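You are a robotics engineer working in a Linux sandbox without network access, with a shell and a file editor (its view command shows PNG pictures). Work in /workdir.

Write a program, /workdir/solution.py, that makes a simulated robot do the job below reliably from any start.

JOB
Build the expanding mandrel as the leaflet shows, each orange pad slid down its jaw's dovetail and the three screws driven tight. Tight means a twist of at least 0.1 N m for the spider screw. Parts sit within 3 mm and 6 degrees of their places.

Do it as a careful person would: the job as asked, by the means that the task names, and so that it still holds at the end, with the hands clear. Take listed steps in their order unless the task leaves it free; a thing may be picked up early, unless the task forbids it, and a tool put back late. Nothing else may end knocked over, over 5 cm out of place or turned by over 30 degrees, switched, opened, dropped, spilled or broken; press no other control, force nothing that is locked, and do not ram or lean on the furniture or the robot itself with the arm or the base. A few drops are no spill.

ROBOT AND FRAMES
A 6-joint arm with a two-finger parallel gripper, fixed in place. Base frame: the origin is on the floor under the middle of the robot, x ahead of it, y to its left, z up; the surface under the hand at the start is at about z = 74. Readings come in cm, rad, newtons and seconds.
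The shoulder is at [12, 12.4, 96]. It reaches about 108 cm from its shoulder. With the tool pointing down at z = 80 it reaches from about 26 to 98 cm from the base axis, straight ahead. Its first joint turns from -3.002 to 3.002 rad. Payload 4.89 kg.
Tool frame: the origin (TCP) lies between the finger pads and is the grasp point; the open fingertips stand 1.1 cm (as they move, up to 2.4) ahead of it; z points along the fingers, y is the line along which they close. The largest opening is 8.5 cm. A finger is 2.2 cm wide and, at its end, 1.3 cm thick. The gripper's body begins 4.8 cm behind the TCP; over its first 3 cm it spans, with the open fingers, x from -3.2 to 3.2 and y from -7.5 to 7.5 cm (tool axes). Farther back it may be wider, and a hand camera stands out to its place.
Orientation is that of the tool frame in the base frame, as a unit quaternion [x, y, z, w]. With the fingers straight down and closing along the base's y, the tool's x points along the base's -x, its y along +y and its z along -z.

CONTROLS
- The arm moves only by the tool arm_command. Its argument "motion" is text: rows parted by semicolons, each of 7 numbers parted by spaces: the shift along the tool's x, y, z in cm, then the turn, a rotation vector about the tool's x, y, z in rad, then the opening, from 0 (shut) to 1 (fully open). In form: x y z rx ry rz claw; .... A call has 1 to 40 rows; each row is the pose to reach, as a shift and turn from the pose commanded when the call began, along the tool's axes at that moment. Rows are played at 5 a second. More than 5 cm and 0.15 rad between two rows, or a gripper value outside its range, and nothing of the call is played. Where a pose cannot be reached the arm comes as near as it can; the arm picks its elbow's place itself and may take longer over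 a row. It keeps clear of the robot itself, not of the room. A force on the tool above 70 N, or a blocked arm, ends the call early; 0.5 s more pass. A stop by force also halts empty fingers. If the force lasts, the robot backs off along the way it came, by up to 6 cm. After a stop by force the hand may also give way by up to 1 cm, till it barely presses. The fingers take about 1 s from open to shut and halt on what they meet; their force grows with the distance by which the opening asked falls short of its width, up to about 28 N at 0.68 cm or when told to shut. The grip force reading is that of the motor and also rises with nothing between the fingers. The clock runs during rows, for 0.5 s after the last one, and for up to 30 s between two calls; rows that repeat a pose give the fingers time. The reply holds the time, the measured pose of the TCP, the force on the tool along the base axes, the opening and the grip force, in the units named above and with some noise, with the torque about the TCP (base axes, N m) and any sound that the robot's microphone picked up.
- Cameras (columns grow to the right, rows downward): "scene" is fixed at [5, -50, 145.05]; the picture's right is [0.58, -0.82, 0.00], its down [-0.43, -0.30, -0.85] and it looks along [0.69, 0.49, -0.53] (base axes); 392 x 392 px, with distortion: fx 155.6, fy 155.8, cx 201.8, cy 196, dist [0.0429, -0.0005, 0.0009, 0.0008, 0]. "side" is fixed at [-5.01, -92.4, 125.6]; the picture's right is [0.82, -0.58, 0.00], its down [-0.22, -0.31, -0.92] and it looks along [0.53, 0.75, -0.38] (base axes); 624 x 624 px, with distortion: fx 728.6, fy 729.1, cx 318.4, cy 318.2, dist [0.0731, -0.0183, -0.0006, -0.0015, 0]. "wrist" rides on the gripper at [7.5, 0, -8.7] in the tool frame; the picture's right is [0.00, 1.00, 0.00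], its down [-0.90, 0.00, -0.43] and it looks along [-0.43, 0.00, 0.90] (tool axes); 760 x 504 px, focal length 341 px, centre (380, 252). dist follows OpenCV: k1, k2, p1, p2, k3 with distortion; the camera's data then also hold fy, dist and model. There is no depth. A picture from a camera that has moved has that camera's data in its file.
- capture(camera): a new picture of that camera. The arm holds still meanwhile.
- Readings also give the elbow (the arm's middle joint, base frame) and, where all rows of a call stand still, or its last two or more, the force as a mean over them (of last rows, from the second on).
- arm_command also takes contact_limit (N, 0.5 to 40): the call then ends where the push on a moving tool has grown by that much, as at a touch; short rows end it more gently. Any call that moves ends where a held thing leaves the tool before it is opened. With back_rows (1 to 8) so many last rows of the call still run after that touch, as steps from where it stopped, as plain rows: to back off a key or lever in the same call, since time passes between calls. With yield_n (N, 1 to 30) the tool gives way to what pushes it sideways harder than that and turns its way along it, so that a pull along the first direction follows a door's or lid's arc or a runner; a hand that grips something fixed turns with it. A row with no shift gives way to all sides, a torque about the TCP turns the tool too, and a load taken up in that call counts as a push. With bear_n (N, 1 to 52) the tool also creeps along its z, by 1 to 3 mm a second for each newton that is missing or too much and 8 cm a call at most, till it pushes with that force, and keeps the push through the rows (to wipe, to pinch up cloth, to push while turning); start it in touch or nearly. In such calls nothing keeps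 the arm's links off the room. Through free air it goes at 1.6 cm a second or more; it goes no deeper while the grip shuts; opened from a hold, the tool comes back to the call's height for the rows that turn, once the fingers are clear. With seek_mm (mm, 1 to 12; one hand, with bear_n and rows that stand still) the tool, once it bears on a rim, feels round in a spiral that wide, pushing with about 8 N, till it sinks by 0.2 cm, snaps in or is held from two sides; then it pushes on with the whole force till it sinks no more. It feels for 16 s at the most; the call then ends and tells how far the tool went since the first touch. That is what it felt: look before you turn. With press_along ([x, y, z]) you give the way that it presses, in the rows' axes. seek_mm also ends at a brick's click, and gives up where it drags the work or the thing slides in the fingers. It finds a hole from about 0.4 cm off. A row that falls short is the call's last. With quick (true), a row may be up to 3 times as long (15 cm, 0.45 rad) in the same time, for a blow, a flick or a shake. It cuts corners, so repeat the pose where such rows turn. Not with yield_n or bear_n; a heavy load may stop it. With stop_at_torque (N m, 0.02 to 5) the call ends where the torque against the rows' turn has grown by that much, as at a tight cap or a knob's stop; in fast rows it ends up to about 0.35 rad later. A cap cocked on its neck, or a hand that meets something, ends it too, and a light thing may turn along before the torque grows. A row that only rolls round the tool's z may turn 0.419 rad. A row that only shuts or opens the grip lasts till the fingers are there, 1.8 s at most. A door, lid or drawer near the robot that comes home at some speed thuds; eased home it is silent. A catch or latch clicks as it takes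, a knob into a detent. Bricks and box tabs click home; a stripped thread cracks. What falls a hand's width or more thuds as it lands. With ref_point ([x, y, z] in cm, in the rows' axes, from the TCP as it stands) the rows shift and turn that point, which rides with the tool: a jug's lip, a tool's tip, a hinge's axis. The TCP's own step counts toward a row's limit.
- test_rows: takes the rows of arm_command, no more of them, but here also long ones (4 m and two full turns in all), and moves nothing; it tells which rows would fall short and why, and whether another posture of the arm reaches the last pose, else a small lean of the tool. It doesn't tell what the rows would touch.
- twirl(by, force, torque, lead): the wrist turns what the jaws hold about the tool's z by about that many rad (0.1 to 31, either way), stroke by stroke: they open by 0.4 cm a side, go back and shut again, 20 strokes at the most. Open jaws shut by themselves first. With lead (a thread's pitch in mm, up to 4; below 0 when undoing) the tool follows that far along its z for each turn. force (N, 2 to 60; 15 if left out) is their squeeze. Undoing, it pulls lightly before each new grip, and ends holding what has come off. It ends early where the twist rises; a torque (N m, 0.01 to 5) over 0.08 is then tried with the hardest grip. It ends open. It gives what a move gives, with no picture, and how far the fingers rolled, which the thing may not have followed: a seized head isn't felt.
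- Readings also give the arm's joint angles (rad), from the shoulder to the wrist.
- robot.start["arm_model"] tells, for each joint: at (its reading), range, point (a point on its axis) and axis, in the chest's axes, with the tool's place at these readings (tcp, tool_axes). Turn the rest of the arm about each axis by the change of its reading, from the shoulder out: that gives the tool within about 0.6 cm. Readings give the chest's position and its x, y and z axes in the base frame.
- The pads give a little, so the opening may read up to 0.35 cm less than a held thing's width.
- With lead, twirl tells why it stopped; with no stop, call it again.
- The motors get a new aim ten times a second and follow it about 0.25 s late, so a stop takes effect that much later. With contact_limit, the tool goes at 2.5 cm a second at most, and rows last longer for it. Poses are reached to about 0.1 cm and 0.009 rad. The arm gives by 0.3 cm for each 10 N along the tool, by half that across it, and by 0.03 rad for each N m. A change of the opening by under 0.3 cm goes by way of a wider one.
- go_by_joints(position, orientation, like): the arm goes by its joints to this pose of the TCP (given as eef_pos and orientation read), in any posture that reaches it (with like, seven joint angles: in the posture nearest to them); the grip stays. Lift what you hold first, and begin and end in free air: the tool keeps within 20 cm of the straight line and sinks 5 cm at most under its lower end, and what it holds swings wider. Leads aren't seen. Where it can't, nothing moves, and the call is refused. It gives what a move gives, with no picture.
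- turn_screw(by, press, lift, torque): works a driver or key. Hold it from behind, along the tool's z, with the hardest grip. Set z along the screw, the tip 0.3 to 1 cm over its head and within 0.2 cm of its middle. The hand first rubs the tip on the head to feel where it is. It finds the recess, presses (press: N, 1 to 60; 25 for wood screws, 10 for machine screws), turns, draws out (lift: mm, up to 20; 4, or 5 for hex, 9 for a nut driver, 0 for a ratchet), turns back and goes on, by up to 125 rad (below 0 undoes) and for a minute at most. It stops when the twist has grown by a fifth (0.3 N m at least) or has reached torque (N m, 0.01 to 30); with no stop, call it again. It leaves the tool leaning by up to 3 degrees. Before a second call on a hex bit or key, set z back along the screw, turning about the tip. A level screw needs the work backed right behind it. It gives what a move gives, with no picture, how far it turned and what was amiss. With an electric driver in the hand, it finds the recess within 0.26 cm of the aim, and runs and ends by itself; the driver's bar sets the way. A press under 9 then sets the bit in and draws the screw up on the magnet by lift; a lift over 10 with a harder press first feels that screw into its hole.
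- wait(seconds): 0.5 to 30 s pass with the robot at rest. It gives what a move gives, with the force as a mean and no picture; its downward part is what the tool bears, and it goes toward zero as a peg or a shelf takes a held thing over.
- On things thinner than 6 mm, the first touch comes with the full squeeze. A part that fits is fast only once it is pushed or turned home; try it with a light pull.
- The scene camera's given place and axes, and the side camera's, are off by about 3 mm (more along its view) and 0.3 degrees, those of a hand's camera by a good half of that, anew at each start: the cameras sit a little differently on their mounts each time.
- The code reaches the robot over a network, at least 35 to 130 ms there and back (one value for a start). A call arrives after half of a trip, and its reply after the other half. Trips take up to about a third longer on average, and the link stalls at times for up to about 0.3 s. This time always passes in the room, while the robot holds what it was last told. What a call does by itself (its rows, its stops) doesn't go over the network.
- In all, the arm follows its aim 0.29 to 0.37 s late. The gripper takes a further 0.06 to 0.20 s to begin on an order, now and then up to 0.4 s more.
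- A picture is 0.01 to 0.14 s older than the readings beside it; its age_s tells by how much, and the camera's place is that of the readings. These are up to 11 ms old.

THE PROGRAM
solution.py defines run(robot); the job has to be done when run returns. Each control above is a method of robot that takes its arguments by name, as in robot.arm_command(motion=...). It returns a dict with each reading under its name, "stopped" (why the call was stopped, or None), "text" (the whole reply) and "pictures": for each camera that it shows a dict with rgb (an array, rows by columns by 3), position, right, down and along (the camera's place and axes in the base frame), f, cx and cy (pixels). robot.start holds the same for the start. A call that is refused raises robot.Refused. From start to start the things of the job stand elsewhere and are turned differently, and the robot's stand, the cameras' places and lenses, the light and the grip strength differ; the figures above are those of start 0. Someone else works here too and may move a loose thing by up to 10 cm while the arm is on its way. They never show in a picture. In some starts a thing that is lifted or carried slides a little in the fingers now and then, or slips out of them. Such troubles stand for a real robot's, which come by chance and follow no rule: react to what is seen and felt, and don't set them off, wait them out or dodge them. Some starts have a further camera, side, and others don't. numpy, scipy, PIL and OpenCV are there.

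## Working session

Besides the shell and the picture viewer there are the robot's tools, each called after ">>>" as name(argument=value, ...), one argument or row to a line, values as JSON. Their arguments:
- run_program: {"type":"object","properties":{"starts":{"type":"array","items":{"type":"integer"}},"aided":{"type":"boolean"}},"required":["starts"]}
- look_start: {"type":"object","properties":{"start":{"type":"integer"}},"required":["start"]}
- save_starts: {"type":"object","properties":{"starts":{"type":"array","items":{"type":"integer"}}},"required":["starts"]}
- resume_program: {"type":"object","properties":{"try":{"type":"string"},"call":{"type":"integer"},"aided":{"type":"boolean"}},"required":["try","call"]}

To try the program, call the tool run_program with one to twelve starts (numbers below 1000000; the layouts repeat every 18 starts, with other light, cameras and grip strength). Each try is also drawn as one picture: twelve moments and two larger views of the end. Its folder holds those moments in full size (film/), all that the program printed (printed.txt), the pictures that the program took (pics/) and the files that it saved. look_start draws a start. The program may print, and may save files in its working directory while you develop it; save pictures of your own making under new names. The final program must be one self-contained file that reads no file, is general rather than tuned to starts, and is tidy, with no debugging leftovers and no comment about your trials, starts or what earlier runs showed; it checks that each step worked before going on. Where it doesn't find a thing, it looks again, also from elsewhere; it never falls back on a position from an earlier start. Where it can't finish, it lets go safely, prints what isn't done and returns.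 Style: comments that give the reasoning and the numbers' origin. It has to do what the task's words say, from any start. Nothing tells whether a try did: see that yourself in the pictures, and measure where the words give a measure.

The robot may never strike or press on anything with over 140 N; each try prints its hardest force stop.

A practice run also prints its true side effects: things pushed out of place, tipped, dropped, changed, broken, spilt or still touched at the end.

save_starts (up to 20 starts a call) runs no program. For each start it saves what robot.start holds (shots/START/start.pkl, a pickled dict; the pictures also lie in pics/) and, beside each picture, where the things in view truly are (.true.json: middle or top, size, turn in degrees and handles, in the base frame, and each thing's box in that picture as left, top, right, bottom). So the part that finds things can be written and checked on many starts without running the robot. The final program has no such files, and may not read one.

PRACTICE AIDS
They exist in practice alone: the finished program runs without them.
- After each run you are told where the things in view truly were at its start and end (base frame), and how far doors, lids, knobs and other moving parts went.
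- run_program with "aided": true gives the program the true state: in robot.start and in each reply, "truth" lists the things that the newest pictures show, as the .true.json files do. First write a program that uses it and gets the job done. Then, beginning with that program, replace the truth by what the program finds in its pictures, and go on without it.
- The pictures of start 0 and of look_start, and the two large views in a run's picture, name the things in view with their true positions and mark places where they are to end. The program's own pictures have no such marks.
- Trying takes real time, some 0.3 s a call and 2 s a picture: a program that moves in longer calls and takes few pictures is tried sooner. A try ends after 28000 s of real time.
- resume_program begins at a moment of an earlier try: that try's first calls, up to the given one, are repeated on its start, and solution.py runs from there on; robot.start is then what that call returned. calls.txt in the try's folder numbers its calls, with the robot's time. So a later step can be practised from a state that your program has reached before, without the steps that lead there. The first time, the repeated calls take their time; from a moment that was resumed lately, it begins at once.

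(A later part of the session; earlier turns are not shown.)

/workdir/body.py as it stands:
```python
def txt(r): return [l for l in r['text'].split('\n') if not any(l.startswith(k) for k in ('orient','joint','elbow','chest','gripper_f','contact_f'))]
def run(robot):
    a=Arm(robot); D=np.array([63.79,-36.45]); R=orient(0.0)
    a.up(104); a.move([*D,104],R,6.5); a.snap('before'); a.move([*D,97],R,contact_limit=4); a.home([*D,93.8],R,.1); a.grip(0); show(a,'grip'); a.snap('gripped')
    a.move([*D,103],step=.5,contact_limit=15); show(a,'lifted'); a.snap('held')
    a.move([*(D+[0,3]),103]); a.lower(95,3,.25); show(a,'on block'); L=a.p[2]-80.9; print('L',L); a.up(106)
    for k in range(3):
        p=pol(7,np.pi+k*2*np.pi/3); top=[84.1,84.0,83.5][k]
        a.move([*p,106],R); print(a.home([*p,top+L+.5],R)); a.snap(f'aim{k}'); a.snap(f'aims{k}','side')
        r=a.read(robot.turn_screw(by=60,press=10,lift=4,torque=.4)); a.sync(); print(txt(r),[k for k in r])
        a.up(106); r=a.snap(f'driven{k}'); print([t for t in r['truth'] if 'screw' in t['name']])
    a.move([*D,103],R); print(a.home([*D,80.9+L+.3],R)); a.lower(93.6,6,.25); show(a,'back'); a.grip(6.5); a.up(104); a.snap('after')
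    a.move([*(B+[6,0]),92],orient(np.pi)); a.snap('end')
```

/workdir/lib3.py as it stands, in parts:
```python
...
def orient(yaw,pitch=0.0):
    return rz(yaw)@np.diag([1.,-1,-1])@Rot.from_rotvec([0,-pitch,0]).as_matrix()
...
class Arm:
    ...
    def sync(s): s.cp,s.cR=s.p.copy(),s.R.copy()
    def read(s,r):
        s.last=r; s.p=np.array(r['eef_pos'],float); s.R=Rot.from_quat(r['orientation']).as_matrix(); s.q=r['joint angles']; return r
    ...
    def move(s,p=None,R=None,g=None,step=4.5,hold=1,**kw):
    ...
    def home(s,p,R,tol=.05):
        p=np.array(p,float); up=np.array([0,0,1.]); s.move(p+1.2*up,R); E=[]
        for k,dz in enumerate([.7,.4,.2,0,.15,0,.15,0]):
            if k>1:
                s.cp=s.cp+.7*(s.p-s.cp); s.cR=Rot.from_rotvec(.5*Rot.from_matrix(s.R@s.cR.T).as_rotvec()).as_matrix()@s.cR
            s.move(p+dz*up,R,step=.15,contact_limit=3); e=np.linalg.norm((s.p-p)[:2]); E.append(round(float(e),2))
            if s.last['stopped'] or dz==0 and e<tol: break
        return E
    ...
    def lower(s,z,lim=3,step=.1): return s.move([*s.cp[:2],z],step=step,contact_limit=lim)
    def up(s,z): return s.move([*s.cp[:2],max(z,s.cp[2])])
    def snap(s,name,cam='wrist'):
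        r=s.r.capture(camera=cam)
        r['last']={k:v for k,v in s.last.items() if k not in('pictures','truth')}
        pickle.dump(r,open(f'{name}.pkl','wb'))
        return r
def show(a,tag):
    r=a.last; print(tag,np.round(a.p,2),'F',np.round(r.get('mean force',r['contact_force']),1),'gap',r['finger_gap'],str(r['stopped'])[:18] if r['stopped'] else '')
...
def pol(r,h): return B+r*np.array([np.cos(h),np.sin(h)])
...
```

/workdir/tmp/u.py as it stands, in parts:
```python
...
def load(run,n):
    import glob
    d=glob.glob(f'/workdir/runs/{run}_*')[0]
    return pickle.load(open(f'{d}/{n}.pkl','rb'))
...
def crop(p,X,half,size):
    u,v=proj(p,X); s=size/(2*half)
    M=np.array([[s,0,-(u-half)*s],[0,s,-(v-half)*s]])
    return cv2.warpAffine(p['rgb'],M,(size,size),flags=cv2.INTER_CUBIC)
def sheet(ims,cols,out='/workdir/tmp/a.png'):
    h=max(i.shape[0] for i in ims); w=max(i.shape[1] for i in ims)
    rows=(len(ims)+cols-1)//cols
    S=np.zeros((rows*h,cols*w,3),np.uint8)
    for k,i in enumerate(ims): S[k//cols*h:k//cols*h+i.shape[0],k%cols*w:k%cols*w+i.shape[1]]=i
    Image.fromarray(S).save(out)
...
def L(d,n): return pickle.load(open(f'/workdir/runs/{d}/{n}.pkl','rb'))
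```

>>> resume_program(
  try="015_start54",
  call=111,
  aided=true,
)

```text
start 54: the program ran to its end; ended at 532 s after 74 calls; force stops 2, the hardest at 70 N; side effects: none; picture: runs/016_start54/film.png
truly, at the start (base frame, cm): mandrel jaw middle [62.1, -6.8, 76.1], turned 103.0 degrees; orange rubber pad middle [40.0, 8.4, 75.7], turned 31.0 degrees; mandrel jaw middle [40.7, -27.0, 76.1], turned 172.0 degrees; orange rubber pad middle [55.1, -2.5, 75.7], turned 75.0 degrees; mandrel jaw middle [50.9, -51.8, 76.1], turned -58.0 degrees; orange rubber pad middle [39.7, 26.4, 75.7], turned 118.0 degrees; mandrel jaw middle [38.5, -6.4, 76.1], turned 158.0 degrees; orange rubber pad middle [50.5, 3.5, 75.7], turned -75.0 degrees; mandrel jaw middle [58.8, -41.4, 76.1], turned 122.0 degrees; orange rubber pad middle [46.7, 9.6, 75.7], turned -1.0 degrees; mandrel jaw middle [49.0, -42.9, 76.1], turned 83.0 degrees; orange rubber pad middle [56.7, 10.5, 75.7], turned -132.0 degrees; green return spring middle [46.7, -1.3, 74.9], turned 112.0 degrees; white spreader cone middle [68.8, 1.8, 76.0], turned 140.0 degrees; blue retaining spider middle [53.9, 24.3, 74.9], turned 46.0 degrees; spider screw middle [41.1, 1.1, 74.9], turned -79.0 degrees
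truly, at the end (base frame, cm): mandrel jaw middle [62.1, -6.8, 76.1], turned 103.0 degrees; orange rubber pad middle [40.0, 8.4, 75.7], turned 31.0 degrees; mandrel jaw middle [40.7, -27.0, 76.1], turned 172.0 degrees; orange rubber pad middle [55.1, -2.5, 75.7], turned 75.0 degrees; mandrel jaw middle [50.9, -51.8, 76.1], turned -58.0 degrees; orange rubber pad middle [39.7, 26.4, 75.7], turned 118.0 degrees; mandrel jaw middle [38.5, -6.4, 76.1], turned 158.0 degrees; orange rubber pad middle [50.5, 3.5, 75.7], turned -75.0 degrees; mandrel jaw middle [58.8, -41.4, 76.1], turned 122.0 degrees; orange rubber pad middle [46.7, 9.6, 75.7], turned -1.0 degrees; mandrel jaw middle [49.0, -42.9, 76.1], turned 83.0 degrees; orange rubber pad middle [56.7, 10.5, 75.7], turned -132.0 degrees; green return spring middle [46.7, -1.3, 74.9], turned 112.0 degrees; white spreader cone middle [68.8, 1.8, 76.0], turned 140.0 degrees; blue retaining spider middle [49.8, -17.0, 83.4], turned 30.0 degrees; spider screw middle [41.9, -15.4, 82.6], turned -148.0 degrees
grip [ 63.78 -36.48  93.82] F [-0.1 -0.1 -0.3] gap 4.18 
lifted [ 63.83 -36.41 103.09] F [ 0.1 -0.8 -3.1] gap 4.18 
on block [ 63.75 -33.45 100.22] F [ 0.5 -0.1 -2.4] gap 4.18 stopped in row 14:
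L 19.319999999999993
[0.03, 0.04, 0.04, 0.09, 0.11, 0.0]
['t: 420.4', 'eef_pos: [41.65, -15.47, 102.43]', 'ft_torque: [-0.01, -0.01, -0.03]', 'finger_gap: 4.18', 'stops so far: 1, the hardest at 70 N', 'stopped: the force on the tool passed its limit at 70 N (the readings are from after the stop); the commanded pose is now the measured one', 'turned: 0.0'] ['stopped', 'text', 't', 'eef_pos', 'orientation', 'contact_force', 'ft_torque', 'finger_gap', 'gripper_force', 'joint angles', 'elbow', 'chest position', 'chest axes', 'stops so far', 'turned', 'truth', 'pictures']
[{'name': 'spider screw', 'centre': [41.9, -15.4, 82.6], 'size': [1.1, 1.1, 1.8], 'yaw': -148.0, 'tilt': 0, 'foot_top_z': [81.7, 83.5]}]
[0.12, 0.1, 0.05, 0.06, 0.07, 0.09, 0.07, 0.17]
['t: 464.4', 'eef_pos: [52.4, -21.3, 102.41]', 'ft_torque: [-0.01, -0.01, 0.01]', 'finger_gap: 4.18', 'stops so far: 2, the hardest at 70 N', 'stopped: the force on the tool passed its limit at 70 N (the readings are from after the stop); the commanded pose is now the measured one', 'turned: 0.0'] ['stopped', 'text', 't', 'eef_pos', 'orientation', 'contact_force', 'ft_torque', 'finger_gap', 'gripper_force', 'joint angles', 'elbow', 'chest position', 'chest axes', 'stops so far', 'turned', 'truth', 'pictures']
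[{'name': 'spider screw', 'centre': [41.9, -15.4, 82.6], 'size': [1.1, 1.1, 1.8], 'yaw': -148.0, 'tilt': 0, 'foot_top_z': [81.7, 83.5]}]
[0.01, 0.03, 0.03, 0.09, 0.01, 0.01]
['t: 499.4', 'eef_pos: [52.39, -9.29, 102.38]', 'ft_torque: [-0.01, -0.02, -0.02]', 'finger_gap: 4.25', 'stops so far: 2, the hardest at 70 N', 'turned: 0.0', 'stopped: the bit climbs out: the screw is home, or wants a harder push'] ['stopped', 'text', 't', 'eef_pos', 'orientation', 'contact_force', 'ft_torque', 'finger_gap', 'gripper_force', 'joint angles', 'elbow', 'chest position', 'chest axes', 'stops so far', 'turned', 'truth', 'pictures']
[{'name': 'spider screw', 'centre': [41.9, -15.4, 82.6], 'size': [1.1, 1.1, 1.8], 'yaw': -148.0, 'tilt': 0, 'foot_top_z': [81.7, 83.5]}]
[0.06, 0.05, 0.11, 0.11, 0.15, 0.16, 0.07, 0.15]
back [ 63.95 -36.59  93.59] F [ 1.7  3.5 -0.2] gap 4.25
```

```bash
cd /workdir/tmp && python -c "
from u import *
g=lambda n,c='wrist':load('016',n)['pictures'][c]
sheet([g('held')['rgb'],g('aim1')['rgb'],crop(g('aims0','side'),[42,-15,90],110,504),g('end')['rgb']],2)
"; grep -n "turn_screw" ../runs/016_start54/calls.txt; cd ..; sed -i 's/press=10,lift=4,torque=.4/press=[18,28,28][k],lift=4,torque=[.4,.2,1.0][k]/' body.py; cat lib3.py body.py > solution.py
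```

```text
138:138 420.4 s turn_screw
153:153 464.4 s turn_screw
166:166 499.4 s turn_screw
```

View /workdir/tmp/a.png

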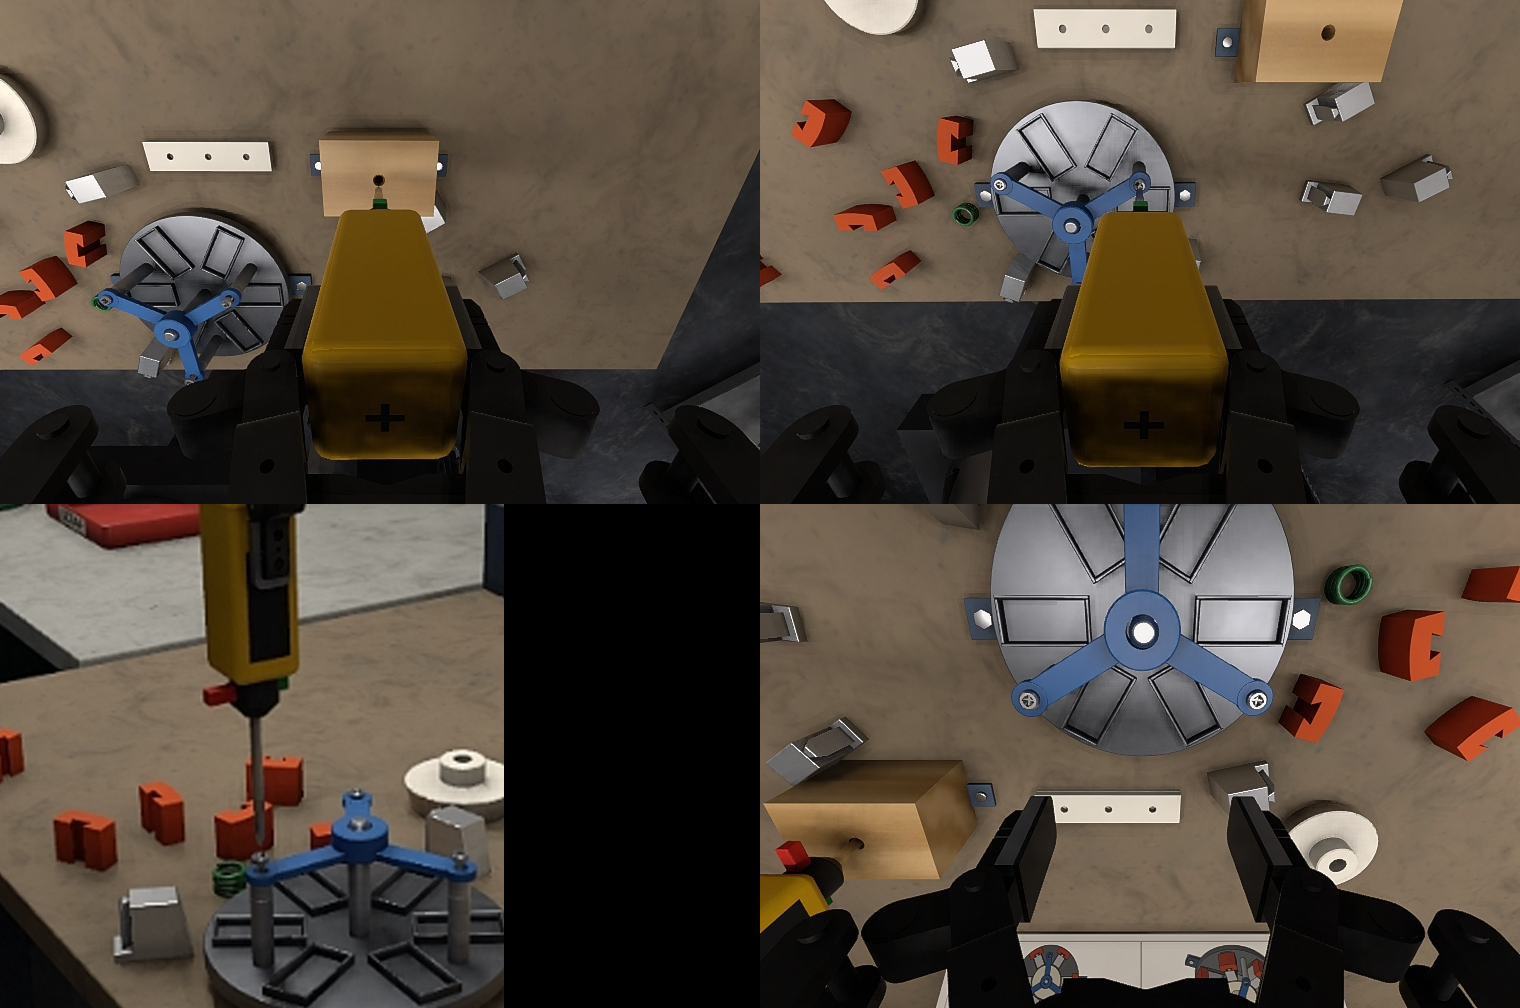

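>>> resume_program(
  try="015_start54",
  call=111,
  aided=true,
)

```text
start 54: the program ran to its end; ended at 528 s after 72 calls; force stops 3, the hardest at 70 N; side effects: none; picture: runs/017_start54/film.png
truly, at the start (base frame, cm): mandrel jaw middle [62.1, -6.8, 76.1], turned 103.0 degrees; orange rubber pad middle [40.0, 8.4, 75.7], turned 31.0 degrees; mandrel jaw middle [40.7, -27.0, 76.1], turned 172.0 degrees; orange rubber pad middle [55.1, -2.5, 75.7], turned 75.0 degrees; mandrel jaw middle [50.9, -51.8, 76.1], turned -58.0 degrees; orange rubber pad middle [39.7, 26.4, 75.7], turned 118.0 degrees; mandrel jaw middle [38.5, -6.4, 76.1], turned 158.0 degrees; orange rubber pad middle [50.5, 3.5, 75.7], turned -75.0 degrees; mandrel jaw middle [58.8, -41.4, 76.1], turned 122.0 degrees; orange rubber pad middle [46.7, 9.6, 75.7], turned -1.0 degrees; mandrel jaw middle [49.0, -42.9, 76.1], turned 83.0 degrees; orange rubber pad middle [56.7, 10.5, 75.7], turned -132.0 degrees; green return spring middle [46.7, -1.3, 74.9], turned 112.0 degrees; white spreader cone middle [68.8, 1.8, 76.0], turned 140.0 degrees; blue retaining spider middle [53.9, 24.3, 74.9], turned 46.0 degrees; spider screw middle [41.1, 1.1, 74.9], turned -79.0 degrees
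truly, at the end (base frame, cm): mandrel jaw middle [62.1, -6.8, 76.1], turned 103.0 degrees; orange rubber pad middle [40.0, 8.4, 75.7], turned 31.0 degrees; mandrel jaw middle [40.7, -27.0, 76.1], turned 172.0 degrees; orange rubber pad middle [55.1, -2.5, 75.7], turned 75.0 degrees; mandrel jaw middle [50.9, -51.8, 76.1], turned -58.0 degrees; orange rubber pad middle [39.7, 26.4, 75.7], turned 118.0 degrees; mandrel jaw middle [38.5, -6.4, 76.1], turned 158.0 degrees; orange rubber pad middle [50.5, 3.5, 75.7], turned -75.0 degrees; mandrel jaw middle [58.8, -41.4, 76.1], turned 122.0 degrees; orange rubber pad middle [46.7, 9.6, 75.7], turned -1.0 degrees; mandrel jaw middle [49.0, -42.9, 76.1], turned 83.0 degrees; orange rubber pad middle [56.7, 10.5, 75.7], turned -132.0 degrees; green return spring middle [46.7, -1.3, 74.9], turned 112.0 degrees; white spreader cone middle [68.8, 1.8, 76.0], turned 140.0 degrees; blue retaining spider middle [49.8, -17.0, 83.4], turned 30.0 degrees; spider screw middle [41.9, -15.4, 82.6], turned -131.0 degrees
grip [ 63.78 -36.43  93.81] F [-0.  -0.1 -0.2] gap 4.18 
lifted [ 63.86 -36.33 103.05] F [-0.1  0.4 -2.7] gap 4.18 
on block [ 63.71 -33.42 100.19] F [ 0.5  0.1 -2.6] gap 4.18 stopped in row 14:
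L 19.289999999999992
[0.15, 0.1, 0.05, 0.04]
['t: 415.0', 'eef_pos: [41.82, -15.18, 102.23]', 'ft_torque: [-0.01, -0.04, 0.02]', 'finger_gap: 4.18', 'stops so far: 1, the hardest at 70 N', 'stopped: the force on the tool passed its limit at 70 N (the readings are from after the stop); the commanded pose is now the measured one', 'turned: 0.0'] ['stopped', 'text', 't', 'eef_pos', 'orientation', 'contact_force', 'ft_torque', 'finger_gap', 'gripper_force', 'joint angles', 'elbow', 'chest position', 'chest axes', 'stops so far', 'turned', 'truth', 'pictures']
[{'name': 'spider screw', 'centre': [41.9, -15.4, 82.6], 'size': [1.1, 1.1, 1.8], 'yaw': -131.0, 'tilt': 0, 'foot_top_z': [81.7, 83.5]}]
[0.07, 0.06, 0.17, 0.12, 0.04, 0.05]
['t: 458.0', 'eef_pos: [52.29, -21.38, 102.39]', 'ft_torque: [-0.02, 0.0, 0.0]', 'finger_gap: 4.18', 'stops so far: 2, the hardest at 70 N', 'stopped: the force on the tool passed its limit at 70 N (the readings are from after the stop); the commanded pose is now the measured one', 'turned: 0.0'] ['stopped', 'text', 't', 'eef_pos', 'orientation', 'contact_force', 'ft_torque', 'finger_gap', 'gripper_force', 'joint angles', 'elbow', 'chest position', 'chest axes', 'stops so far', 'turned', 'truth', 'pictures']
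[{'name': 'spider screw', 'centre': [41.9, -15.4, 82.6], 'size': [1.1, 1.1, 1.8], 'yaw': -131.0, 'tilt': 0, 'foot_top_z': [81.7, 83.5]}]
[0.08, 0.08, 0.08, 0.14, 0.1, 0.1, 0.1, 0.13]
['t: 495.5', 'eef_pos: [52.29, -9.33, 102.2]', 'ft_torque: [0.05, 0.01, 0.06]', 'finger_gap: 4.18', 'stops so far: 3, the hardest at 70 N', 'stopped: the force on the tool passed its limit at 70 N (the readings are from after the stop); the commanded pose is now the measured one', 'turned: 0.0'] ['stopped', 'text', 't', 'eef_pos', 'orientation', 'contact_force', 'ft_torque', 'finger_gap', 'gripper_force', 'joint angles', 'elbow', 'chest position', 'chest axes', 'stops so far', 'turned', 'truth', 'pictures']
[{'name': 'spider screw', 'centre': [41.9, -15.4, 82.6], 'size': [1.1, 1.1, 1.8], 'yaw': -131.0, 'tilt': 0, 'foot_top_z': [81.7, 83.5]}]
[0.09, 0.09, 0.04, 0.14, 0.06, 0.11, 0.11, 0.11]
back [ 63.83 -36.34  93.69] F [ 3.   0.8 -2.7] gap 4.18
```

```bash
cd /workdir && sed -n '133,140p;160,168p' runs/016_start54/calls.txt; cat > body.py <<'EOF'
def txt(r): return [l for l in r['text'].split('\n') if not any(l.startswith(k) for k in ('orient','joint','elbow','chest','gripper_f','contact_f','finger'))]
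def run(robot):
    a=Arm(robot); R=orient(0.0); L=19.3; a.g=0
    for k in range(2):
        p=pol(7,np.pi+k*2*np.pi/3); top=[84.1,84.0,83.5][k]
        if k: a.up(106); a.move([*p,106],R); a.home([*p,top+L+.5],R)
        a.lower(top+L-1,3); show(a,'touch')
        for i in range(14):
            r=a.read(robot.arm_command(motion='; '.join(['0 0 0 0 0 0 0']*4),bear_n=[[6,6,10,10,14,14,14,14,14,14,14,14,14,14],[12]*4+[25]*10][k][i])); print(*txt(r))
            if 'passed' in str(r['stopped']): break
        a.sync(); a.up(106); print([t for t in a.snap('x')['truth'] if 'screw' in t['name']])
EOF
cat lib3.py body.py > solution.py
```

```text
133 387.6 s arm_command
134 389.0 s arm_command
135 390.4 s arm_command
136 390.5 s capture
137 390.6 s capture
138 420.4 s turn_screw
139 421.6 s arm_command
140 421.7 s capture
160 472.9 s arm_command
161 474.3 s arm_command
162 475.7 s arm_command
163 476.9 s arm_command
164 477.0 s capture
165 477.1 s capture
166 499.4 s turn_screw
167 500.5 s arm_command
168 500.7 s capture
```

>>> resume_program(
  try="016_start54",
  call=135,
  aided=true,
)

```text
start 54: the program ran to its end; ended at 451 s after 41 calls; force stops 1, the hardest at 70 N; side effects: mandrel tools power is still touched; picture: runs/018_start54/film.png
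truly, at the start (base frame, cm): mandrel jaw middle [62.1, -6.8, 76.1], turned 103.0 degrees; orange rubber pad middle [40.0, 8.4, 75.7], turned 31.0 degrees; mandrel jaw middle [40.7, -27.0, 76.1], turned 172.0 degrees; orange rubber pad middle [55.1, -2.5, 75.7], turned 75.0 degrees; mandrel jaw middle [50.9, -51.8, 76.1], turned -58.0 degrees; orange rubber pad middle [39.7, 26.4, 75.7], turned 118.0 degrees; mandrel jaw middle [38.5, -6.4, 76.1], turned 158.0 degrees; orange rubber pad middle [50.5, 3.5, 75.7], turned -75.0 degrees; mandrel jaw middle [58.8, -41.4, 76.1], turned 122.0 degrees; orange rubber pad middle [46.7, 9.6, 75.7], turned -1.0 degrees; mandrel jaw middle [49.0, -42.9, 76.1], turned 83.0 degrees; orange rubber pad middle [56.7, 10.5, 75.7], turned -132.0 degrees; green return spring middle [46.7, -1.3, 74.9], turned 112.0 degrees; white spreader cone middle [68.8, 1.8, 76.0], turned 140.0 degrees; blue retaining spider middle [53.9, 24.3, 74.9], turned 46.0 degrees; spider screw middle [41.1, 1.1, 74.9], turned -79.0 degrees
truly, at the end (base frame, cm): mandrel jaw middle [62.1, -6.8, 76.1], turned 103.0 degrees; orange rubber pad middle [40.0, 8.4, 75.7], turned 31.0 degrees; mandrel jaw middle [40.7, -27.0, 76.1], turned 172.0 degrees; orange rubber pad middle [55.1, -2.5, 75.7], turned 75.0 degrees; mandrel jaw middle [50.9, -51.8, 76.1], turned -58.0 degrees; orange rubber pad middle [39.7, 26.4, 75.7], turned 118.0 degrees; mandrel jaw middle [38.5, -6.4, 76.1], turned 158.0 degrees; orange rubber pad middle [50.5, 3.5, 75.7], turned -75.0 degrees; mandrel jaw middle [58.8, -41.4, 76.1], turned 122.0 degrees; orange rubber pad middle [46.7, 9.6, 75.7], turned -1.0 degrees; mandrel jaw middle [49.0, -42.9, 76.1], turned 83.0 degrees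; orange rubber pad middle [56.7, 10.5, 75.7], turned -132.0 degrees; green return spring middle [46.7, -1.3, 74.9], turned 112.0 degrees; white spreader cone middle [68.8, 1.8, 76.0], turned 140.0 degrees; blue retaining spider middle [49.8, -17.0, 83.4], turned 30.0 degrees; spider screw middle [41.9, -15.4, 82.6], turned -132.0 degrees
1, the hardest at 70 N stopped in row 4: the force on the tool passed its limit at 70 N (the readings are from after the stop); the commanded pose is now the measured one
[{'name': 'spider screw', 'centre': [41.9, -15.4, 82.6], 'size': [1.1, 1.1, 1.8], 'yaw': -132.0, 'tilt': 0, 'foot_top_z': [81.7, 83.5]}]
touch [ 52.38 -21.41 102.87] F [ 0.8  0.9 -2.3] gap 4.21 stopped in row 13:
t: 429.1 eef_pos: [52.35, -21.39, 102.77] mean force: [0.12, 0.94, 7.12] ft_torque: [0.12, -0.04, 0.02] stops so far: 1, the hardest at 70 N
t: 430.6 eef_pos: [52.41, -21.43, 102.62] mean force: [0.14, 0.76, 7.04] ft_torque: [0.18, -0.02, 0.01] stops so far: 1, the hardest at 70 N
t: 432.2 eef_pos: [52.39, -21.46, 102.43] mean force: [-0.03, 1.28, 7.04] ft_torque: [0.2, -0.04, 0.04] stops so far: 1, the hardest at 70 N
t: 433.8 eef_pos: [52.42, -21.41, 102.2] mean force: [0.4, 0.61, 7.1] ft_torque: [0.06, -0.09, 0.13] stops so far: 1, the hardest at 70 N
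t: 435.4 eef_pos: [52.45, -21.47, 102.19] mean force: [-0.1, 1.06, 19.11] ft_torque: [0.2, 0.06, 0.44] stops so far: 1, the hardest at 70 N
t: 436.9 eef_pos: [52.45, -21.44, 102.27] mean force: [-0.09, 0.82, 21.82] ft_torque: [0.16, 0.09, 0.02] stops so far: 1, the hardest at 70 N
t: 438.5 eef_pos: [52.42, -21.47, 102.15] mean force: [0.45, 0.45, 21.91] ft_torque: [0.25, 0.16, 0.36] stops so far: 1, the hardest at 70 N
t: 440.1 eef_pos: [52.38, -21.52, 102.13] mean force: [0.88, 0.52, 21.2] ft_torque: [0.01, -0.09, 0.03] stops so far: 1, the hardest at 70 N
t: 441.6 eef_pos: [52.43, -21.54, 101.95] mean force: [0.52, 0.08, 21.62] ft_torque: [-0.01, -0.14, 0.14] stops so far: 1, the hardest at 70 N
t: 443.2 eef_pos: [52.41, -21.54, 101.92] mean force: [0.44, -0.52, 20.69] ft_torque: [-0.1, -0.03, 0.51] stops so far: 1, the hardest at 70 N
t: 444.8 eef_pos: [52.36, -21.54, 101.88] mean force: [0.27, -0.67, 20.94] ft_torque: [0.02, -0.17, 0.11] stops so far: 1, the hardest at 70 N
t: 446.3 eef_pos: [52.4, -21.56, 101.78] mean force: [0.16, -1.15, 21.08] ft_torque: [0.0, 0.17, 0.1] stops so far: 1, the hardest at 70 N
t: 447.9 eef_pos: [52.36, -21.61, 101.73] mean force: [0.46, -1.64, 20.96] ft_torque: [-0.21, -0.07, 0.32] stops so far: 1, the hardest at 70 N
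t: 449.5 eef_pos: [52.41, -21.54, 101.78] mean force: [-0.01, -1.33, 20.4] ft_torque: [-0.41, 0.8, 0.02] stops so far: 1, the hardest at 70 N
[{'name': 'spider screw', 'centre': [41.9, -15.4, 82.6], 'size': [1.1, 1.1, 1.8], 'yaw': -132.0, 'tilt': 0, 'foot_top_z': [81.7, 83.5]}]
```

```bash
cd /workdir && cat runs/018_start54/printed.txt | sed 's/eef_pos//;s/mean force/F/;s/ft_torque/T/' | head -n 17
```

```text
touch [ 41.76 -15.46 103.12] F [-0.5 -0.3 -3.2] gap 4.18 stopped in row 10:
t: 394.0 : [41.76, -15.48, 103.1] F: [-0.76, -0.06, 2.39] T: [0.0, 0.07, 0.02]
t: 395.6 : [41.75, -15.47, 103.03] F: [-0.15, 0.08, 2.44] T: [0.03, 0.02, 0.01]
t: 397.2 : [41.74, -15.49, 102.96] F: [0.01, 0.24, 5.16] T: [0.03, 0.06, -0.01]
t: 398.8 : [41.74, -15.48, 102.87] F: [-0.51, 0.3, 5.25] T: [0.0, 0.06, 0.03]
t: 400.3 : [41.78, -15.49, 102.74] F: [-0.47, 0.54, 8.43] T: [0.06, 0.14, 0.01]
t: 401.9 : [41.79, -15.5, 102.52] F: [-0.81, 0.64, 8.74] T: [0.13, 0.14, -0.01]
t: 403.4 : [41.82, -15.5, 102.34] F: [-0.51, 0.67, 9.75] T: [-0.56, -0.3, 0.11]
t: 405.0 : [41.82, -15.52, 102.27] F: [0.3, 0.36, 9.63] T: [0.09, -0.05, 0.44]
t: 406.6 : [41.84, -15.51, 102.29] F: [0.09, 0.68, 10.97] T: [-0.04, -0.33, 0.03]
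t: 408.0 : [41.79, -15.48, 102.3] F: [-0.04, 0.84, 10.51] T: [0.16, 0.06, 0.01] stops so far: 1, the hardest at 70 N stopped in row 4: the force on the tool passed its limit at 70 N (the readings are from after the stop); the commanded pose is now the measured one
[{'name': 'spider screw', 'centre': [41.9, -15.4, 82.6], 'size': [1.1, 1.1, 1.8], 'yaw': -132.0, 'tilt': 0, 'foot_top_z': [81.7, 83.5]}]
touch [ 52.38 -21.41 102.87] F [ 0.8  0.9 -2.3] gap 4.21 stopped in row 13:
t: 429.1 : [52.35, -21.39, 102.77] F: [0.12, 0.94, 7.12] T: [0.12, -0.04, 0.02] stops so far: 1, the hardest at 70 N
t: 430.6 : [52.41, -21.43, 102.62] F: [0.14, 0.76, 7.04] T: [0.18, -0.02, 0.01] stops so far: 1, the hardest at 70 N
t: 432.2 : [52.39, -21.46, 102.43] F: [-0.03, 1.28, 7.04] T: [0.2, -0.04, 0.04] stops so far: 1, the hardest at 70 N
t: 433.8 : [52.42, -21.41, 102.2] F: [0.4, 0.61, 7.1] T: [0.06, -0.09, 0.13] stops so far: 1, the hardest at 70 N
```

```bash
cd /workdir
cat > body.py <<'EOF'
def txt(r): return [l for l in r['text'].split('\n') if not any(l.startswith(k) for k in ('orient','joint','elbow','chest','gripper_f','finger'))]
def run(robot):
    a=Arm(robot); R=orient(0.0); L=19.3; a.g=0
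    for k in range(3):
        p=pol(7,np.pi+k*2*np.pi/3)+[[0,0],[.12,.1],[0,0]][k]; top=[84.1,84.0,83.5][k]
        if k: a.up(106); a.move([*p,106],R); a.home([*p,top+L+.5],R)
        a.lower(top+L-1,3); show(a,'touch')
        for i in range(4):
            rows=['0 0 0 0 0 %.4f 0'%(.001*(j+1)) for j in range(36)]; kw={}
            if k==1: rows+=['0 0 -.5 0 0 .036 0']*2; kw=dict(back_rows=2)
            try: r=a.read(robot.arm_command(motion='; '.join(rows),bear_n=14,stop_at_torque=.15,**kw))
            except robot.Refused as e:
                print(e); r=a.read(robot.arm_command(motion='; '.join(rows[:36]),bear_n=14,stop_at_torque=.15))
            print(*txt(r))
            if r['stopped']: break
        a.sync(); a.up(106); show(a,'up'); print([t for t in a.snap('x')['truth'] if 'screw' in t['name']])
EOF
cat lib3.py body.py > solution.py
```

```text
(no output)
```

>>> resume_program(
  try="016_start54",
  call=135,
  aided=true,
)

```text
start 54: the program ran to its end; ended at 439 s after 31 calls; force stops 0; side effects: mandrel tools power is still touched; picture: runs/019_start54/film.png
truly, at the start (base frame, cm): mandrel jaw middle [62.1, -6.8, 76.1], turned 103.0 degrees; orange rubber pad middle [40.0, 8.4, 75.7], turned 31.0 degrees; mandrel jaw middle [40.7, -27.0, 76.1], turned 172.0 degrees; orange rubber pad middle [55.1, -2.5, 75.7], turned 75.0 degrees; mandrel jaw middle [50.9, -51.8, 76.1], turned -58.0 degrees; orange rubber pad middle [39.7, 26.4, 75.7], turned 118.0 degrees; mandrel jaw middle [38.5, -6.4, 76.1], turned 158.0 degrees; orange rubber pad middle [50.5, 3.5, 75.7], turned -75.0 degrees; mandrel jaw middle [58.8, -41.4, 76.1], turned 122.0 degrees; orange rubber pad middle [46.7, 9.6, 75.7], turned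 -1.0 degrees; mandrel jaw middle [49.0, -42.9, 76.1], turned 83.0 degrees; orange rubber pad middle [56.7, 10.5, 75.7], turned -132.0 degrees; green return spring middle [46.7, -1.3, 74.9], turned 112.0 degrees; white spreader cone middle [68.8, 1.8, 76.0], turned 140.0 degrees; blue retaining spider middle [53.9, 24.3, 74.9], turned 46.0 degrees; spider screw middle [41.1, 1.1, 74.9], turned -79.0 degrees
truly, at the end (base frame, cm): mandrel jaw middle [62.1, -6.8, 76.1], turned 103.0 degrees; orange rubber pad middle [40.0, 8.4, 75.7], turned 31.0 degrees; mandrel jaw middle [40.7, -27.0, 76.1], turned 172.0 degrees; orange rubber pad middle [55.1, -2.5, 75.7], turned 75.0 degrees; mandrel jaw middle [50.9, -51.8, 76.1], turned -58.0 degrees; orange rubber pad middle [39.7, 26.4, 75.7], turned 118.0 degrees; mandrel jaw middle [38.5, -6.4, 76.1], turned 158.0 degrees; orange rubber pad middle [50.5, 3.5, 75.7], turned -75.0 degrees; mandrel jaw middle [58.8, -41.4, 76.1], turned 122.0 degrees; orange rubber pad middle [46.7, 9.6, 75.7], turned -1.0 degrees; mandrel jaw middle [49.0, -42.9, 76.1], turned 83.0 degrees; orange rubber pad middle [56.7, 10.5, 75.7], turned -132.0 degrees; green return spring middle [46.7, -1.3, 74.9], turned 112.0 degrees; white spreader cone middle [68.8, 1.8, 76.0], turned 140.0 degrees; blue retaining spider middle [49.8, -17.0, 83.4], turned 30.0 degrees; spider screw middle [41.9, -15.4, 82.6], turned -131.0 degrees
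touch [ 41.76 -15.46 103.12] F [-0.5 -0.3 -3.2] gap 4.18 stopped in row 10:
t: 398.5 eef_pos: [41.82, -15.5, 102.47] contact_force: [-0.4, -1.0, -0.5] ft_torque: [-0.37, -0.24, 0.02] stopped in row 27: the torque grew by the amount asked; the commanded pose is now the measured one
up [ 41.81 -15.5  106.07] F [ 0.5 -0.3 -2.9] gap 4.18 
[{'name': 'spider screw', 'centre': [41.9, -15.4, 82.6], 'size': [1.1, 1.1, 1.8], 'yaw': -131.0, 'tilt': 0, 'foot_top_z': [81.7, 83.5]}]
touch [ 52.37 -21.48 103.06] F [-1.1 -0.9 -2.5] gap 4.18 stopped in row 11:
back_rows goes with contact_limit, without body_aid, and is less than the rows
t: 417.6 eef_pos: [52.47, -21.48, 102.32] contact_force: [0.4, -0.3, -2.7] ft_torque: [-0.02, -0.18, 0.03] stopped in row 23: the torque grew by the amount asked; the commanded pose is now the measured one
up [ 52.52 -21.57 106.03] F [ 0.  -0.3 -2.7] gap 4.18 
[{'name': 'spider screw', 'centre': [41.9, -15.4, 82.6], 'size': [1.1, 1.1, 1.8], 'yaw': -131.0, 'tilt': 0, 'foot_top_z': [81.7, 83.5]}]
touch [ 52.3   -9.35 102.54] F [ 0.7  0.4 -3.5] gap 4.18 stopped in row 10:
t: 437.8 eef_pos: [52.37, -9.36, 102.4] contact_force: [0.7, 0.6, -1.7] ft_torque: [0.11, 0.07, -0.01] stopped in row 5: the torque grew by the amount asked; the commanded pose is now the measured one
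up [ 52.43  -9.31 105.88] F [-0.2  0.5 -3.1] gap 4.18 
[{'name': 'spider screw', 'centre': [41.9, -15.4, 82.6], 'size': [1.1, 1.1, 1.8], 'yaw': -131.0, 'tilt': 0, 'foot_top_z': [81.7, 83.5]}]
```

```bash
cd /workdir
cd tmp && cat > c1.py <<'EOF'
from u import *
ims=[]
for n,v in [(1,'s0'),(9,'s1'),(14,'s4'),(15,'s0'),(7,'s1'),(13,'s1')]:
    rgb=L('005_start%d'%n,v)['pictures']['wrist']['rgb'][:285]
    l=np.log(cv2.GaussianBlur(rgb.astype('f4'),(0,0),.8)+4); a=l[...,0]-l[...,2]; b=l[...,1]-(l[...,0]+l[...,2])/2
    m=(a>.25)&(a<.7)&(abs(b)<.1); a0,b0=np.median(a[m]),np.median(b[m]); print(n,a0,b0,a[m].std(),b[m].std(),np.median(rgb[m],0))
    d=np.dstack([128+400*(a-a0),128+800*(b-b0),128-400*(a-a0)]).clip(0,255).astype('u1'); ims+=[rgb,d]
sheet(ims,2)
EOF
python c1.py
```

```text
1 0.2880268 0.03247881 0.044742536 0.010061901 [102.  91.  75.]
9 0.330369 0.041392803 0.03615216 0.010764849 [105.  92.  74.]
14 0.264637 -0.014413357 0.054897584 0.022380484 [92. 78. 70.]
15 0.37326717 0.040836334 0.025185661 0.00866762 [140. 120.  95.]
7 0.3786707 0.046710014 0.03475221 0.0096438285 [101.  87.  68.]
13 0.35988712 0.024926186 0.03432885 0.010499196 [113.  96.  77.]
```

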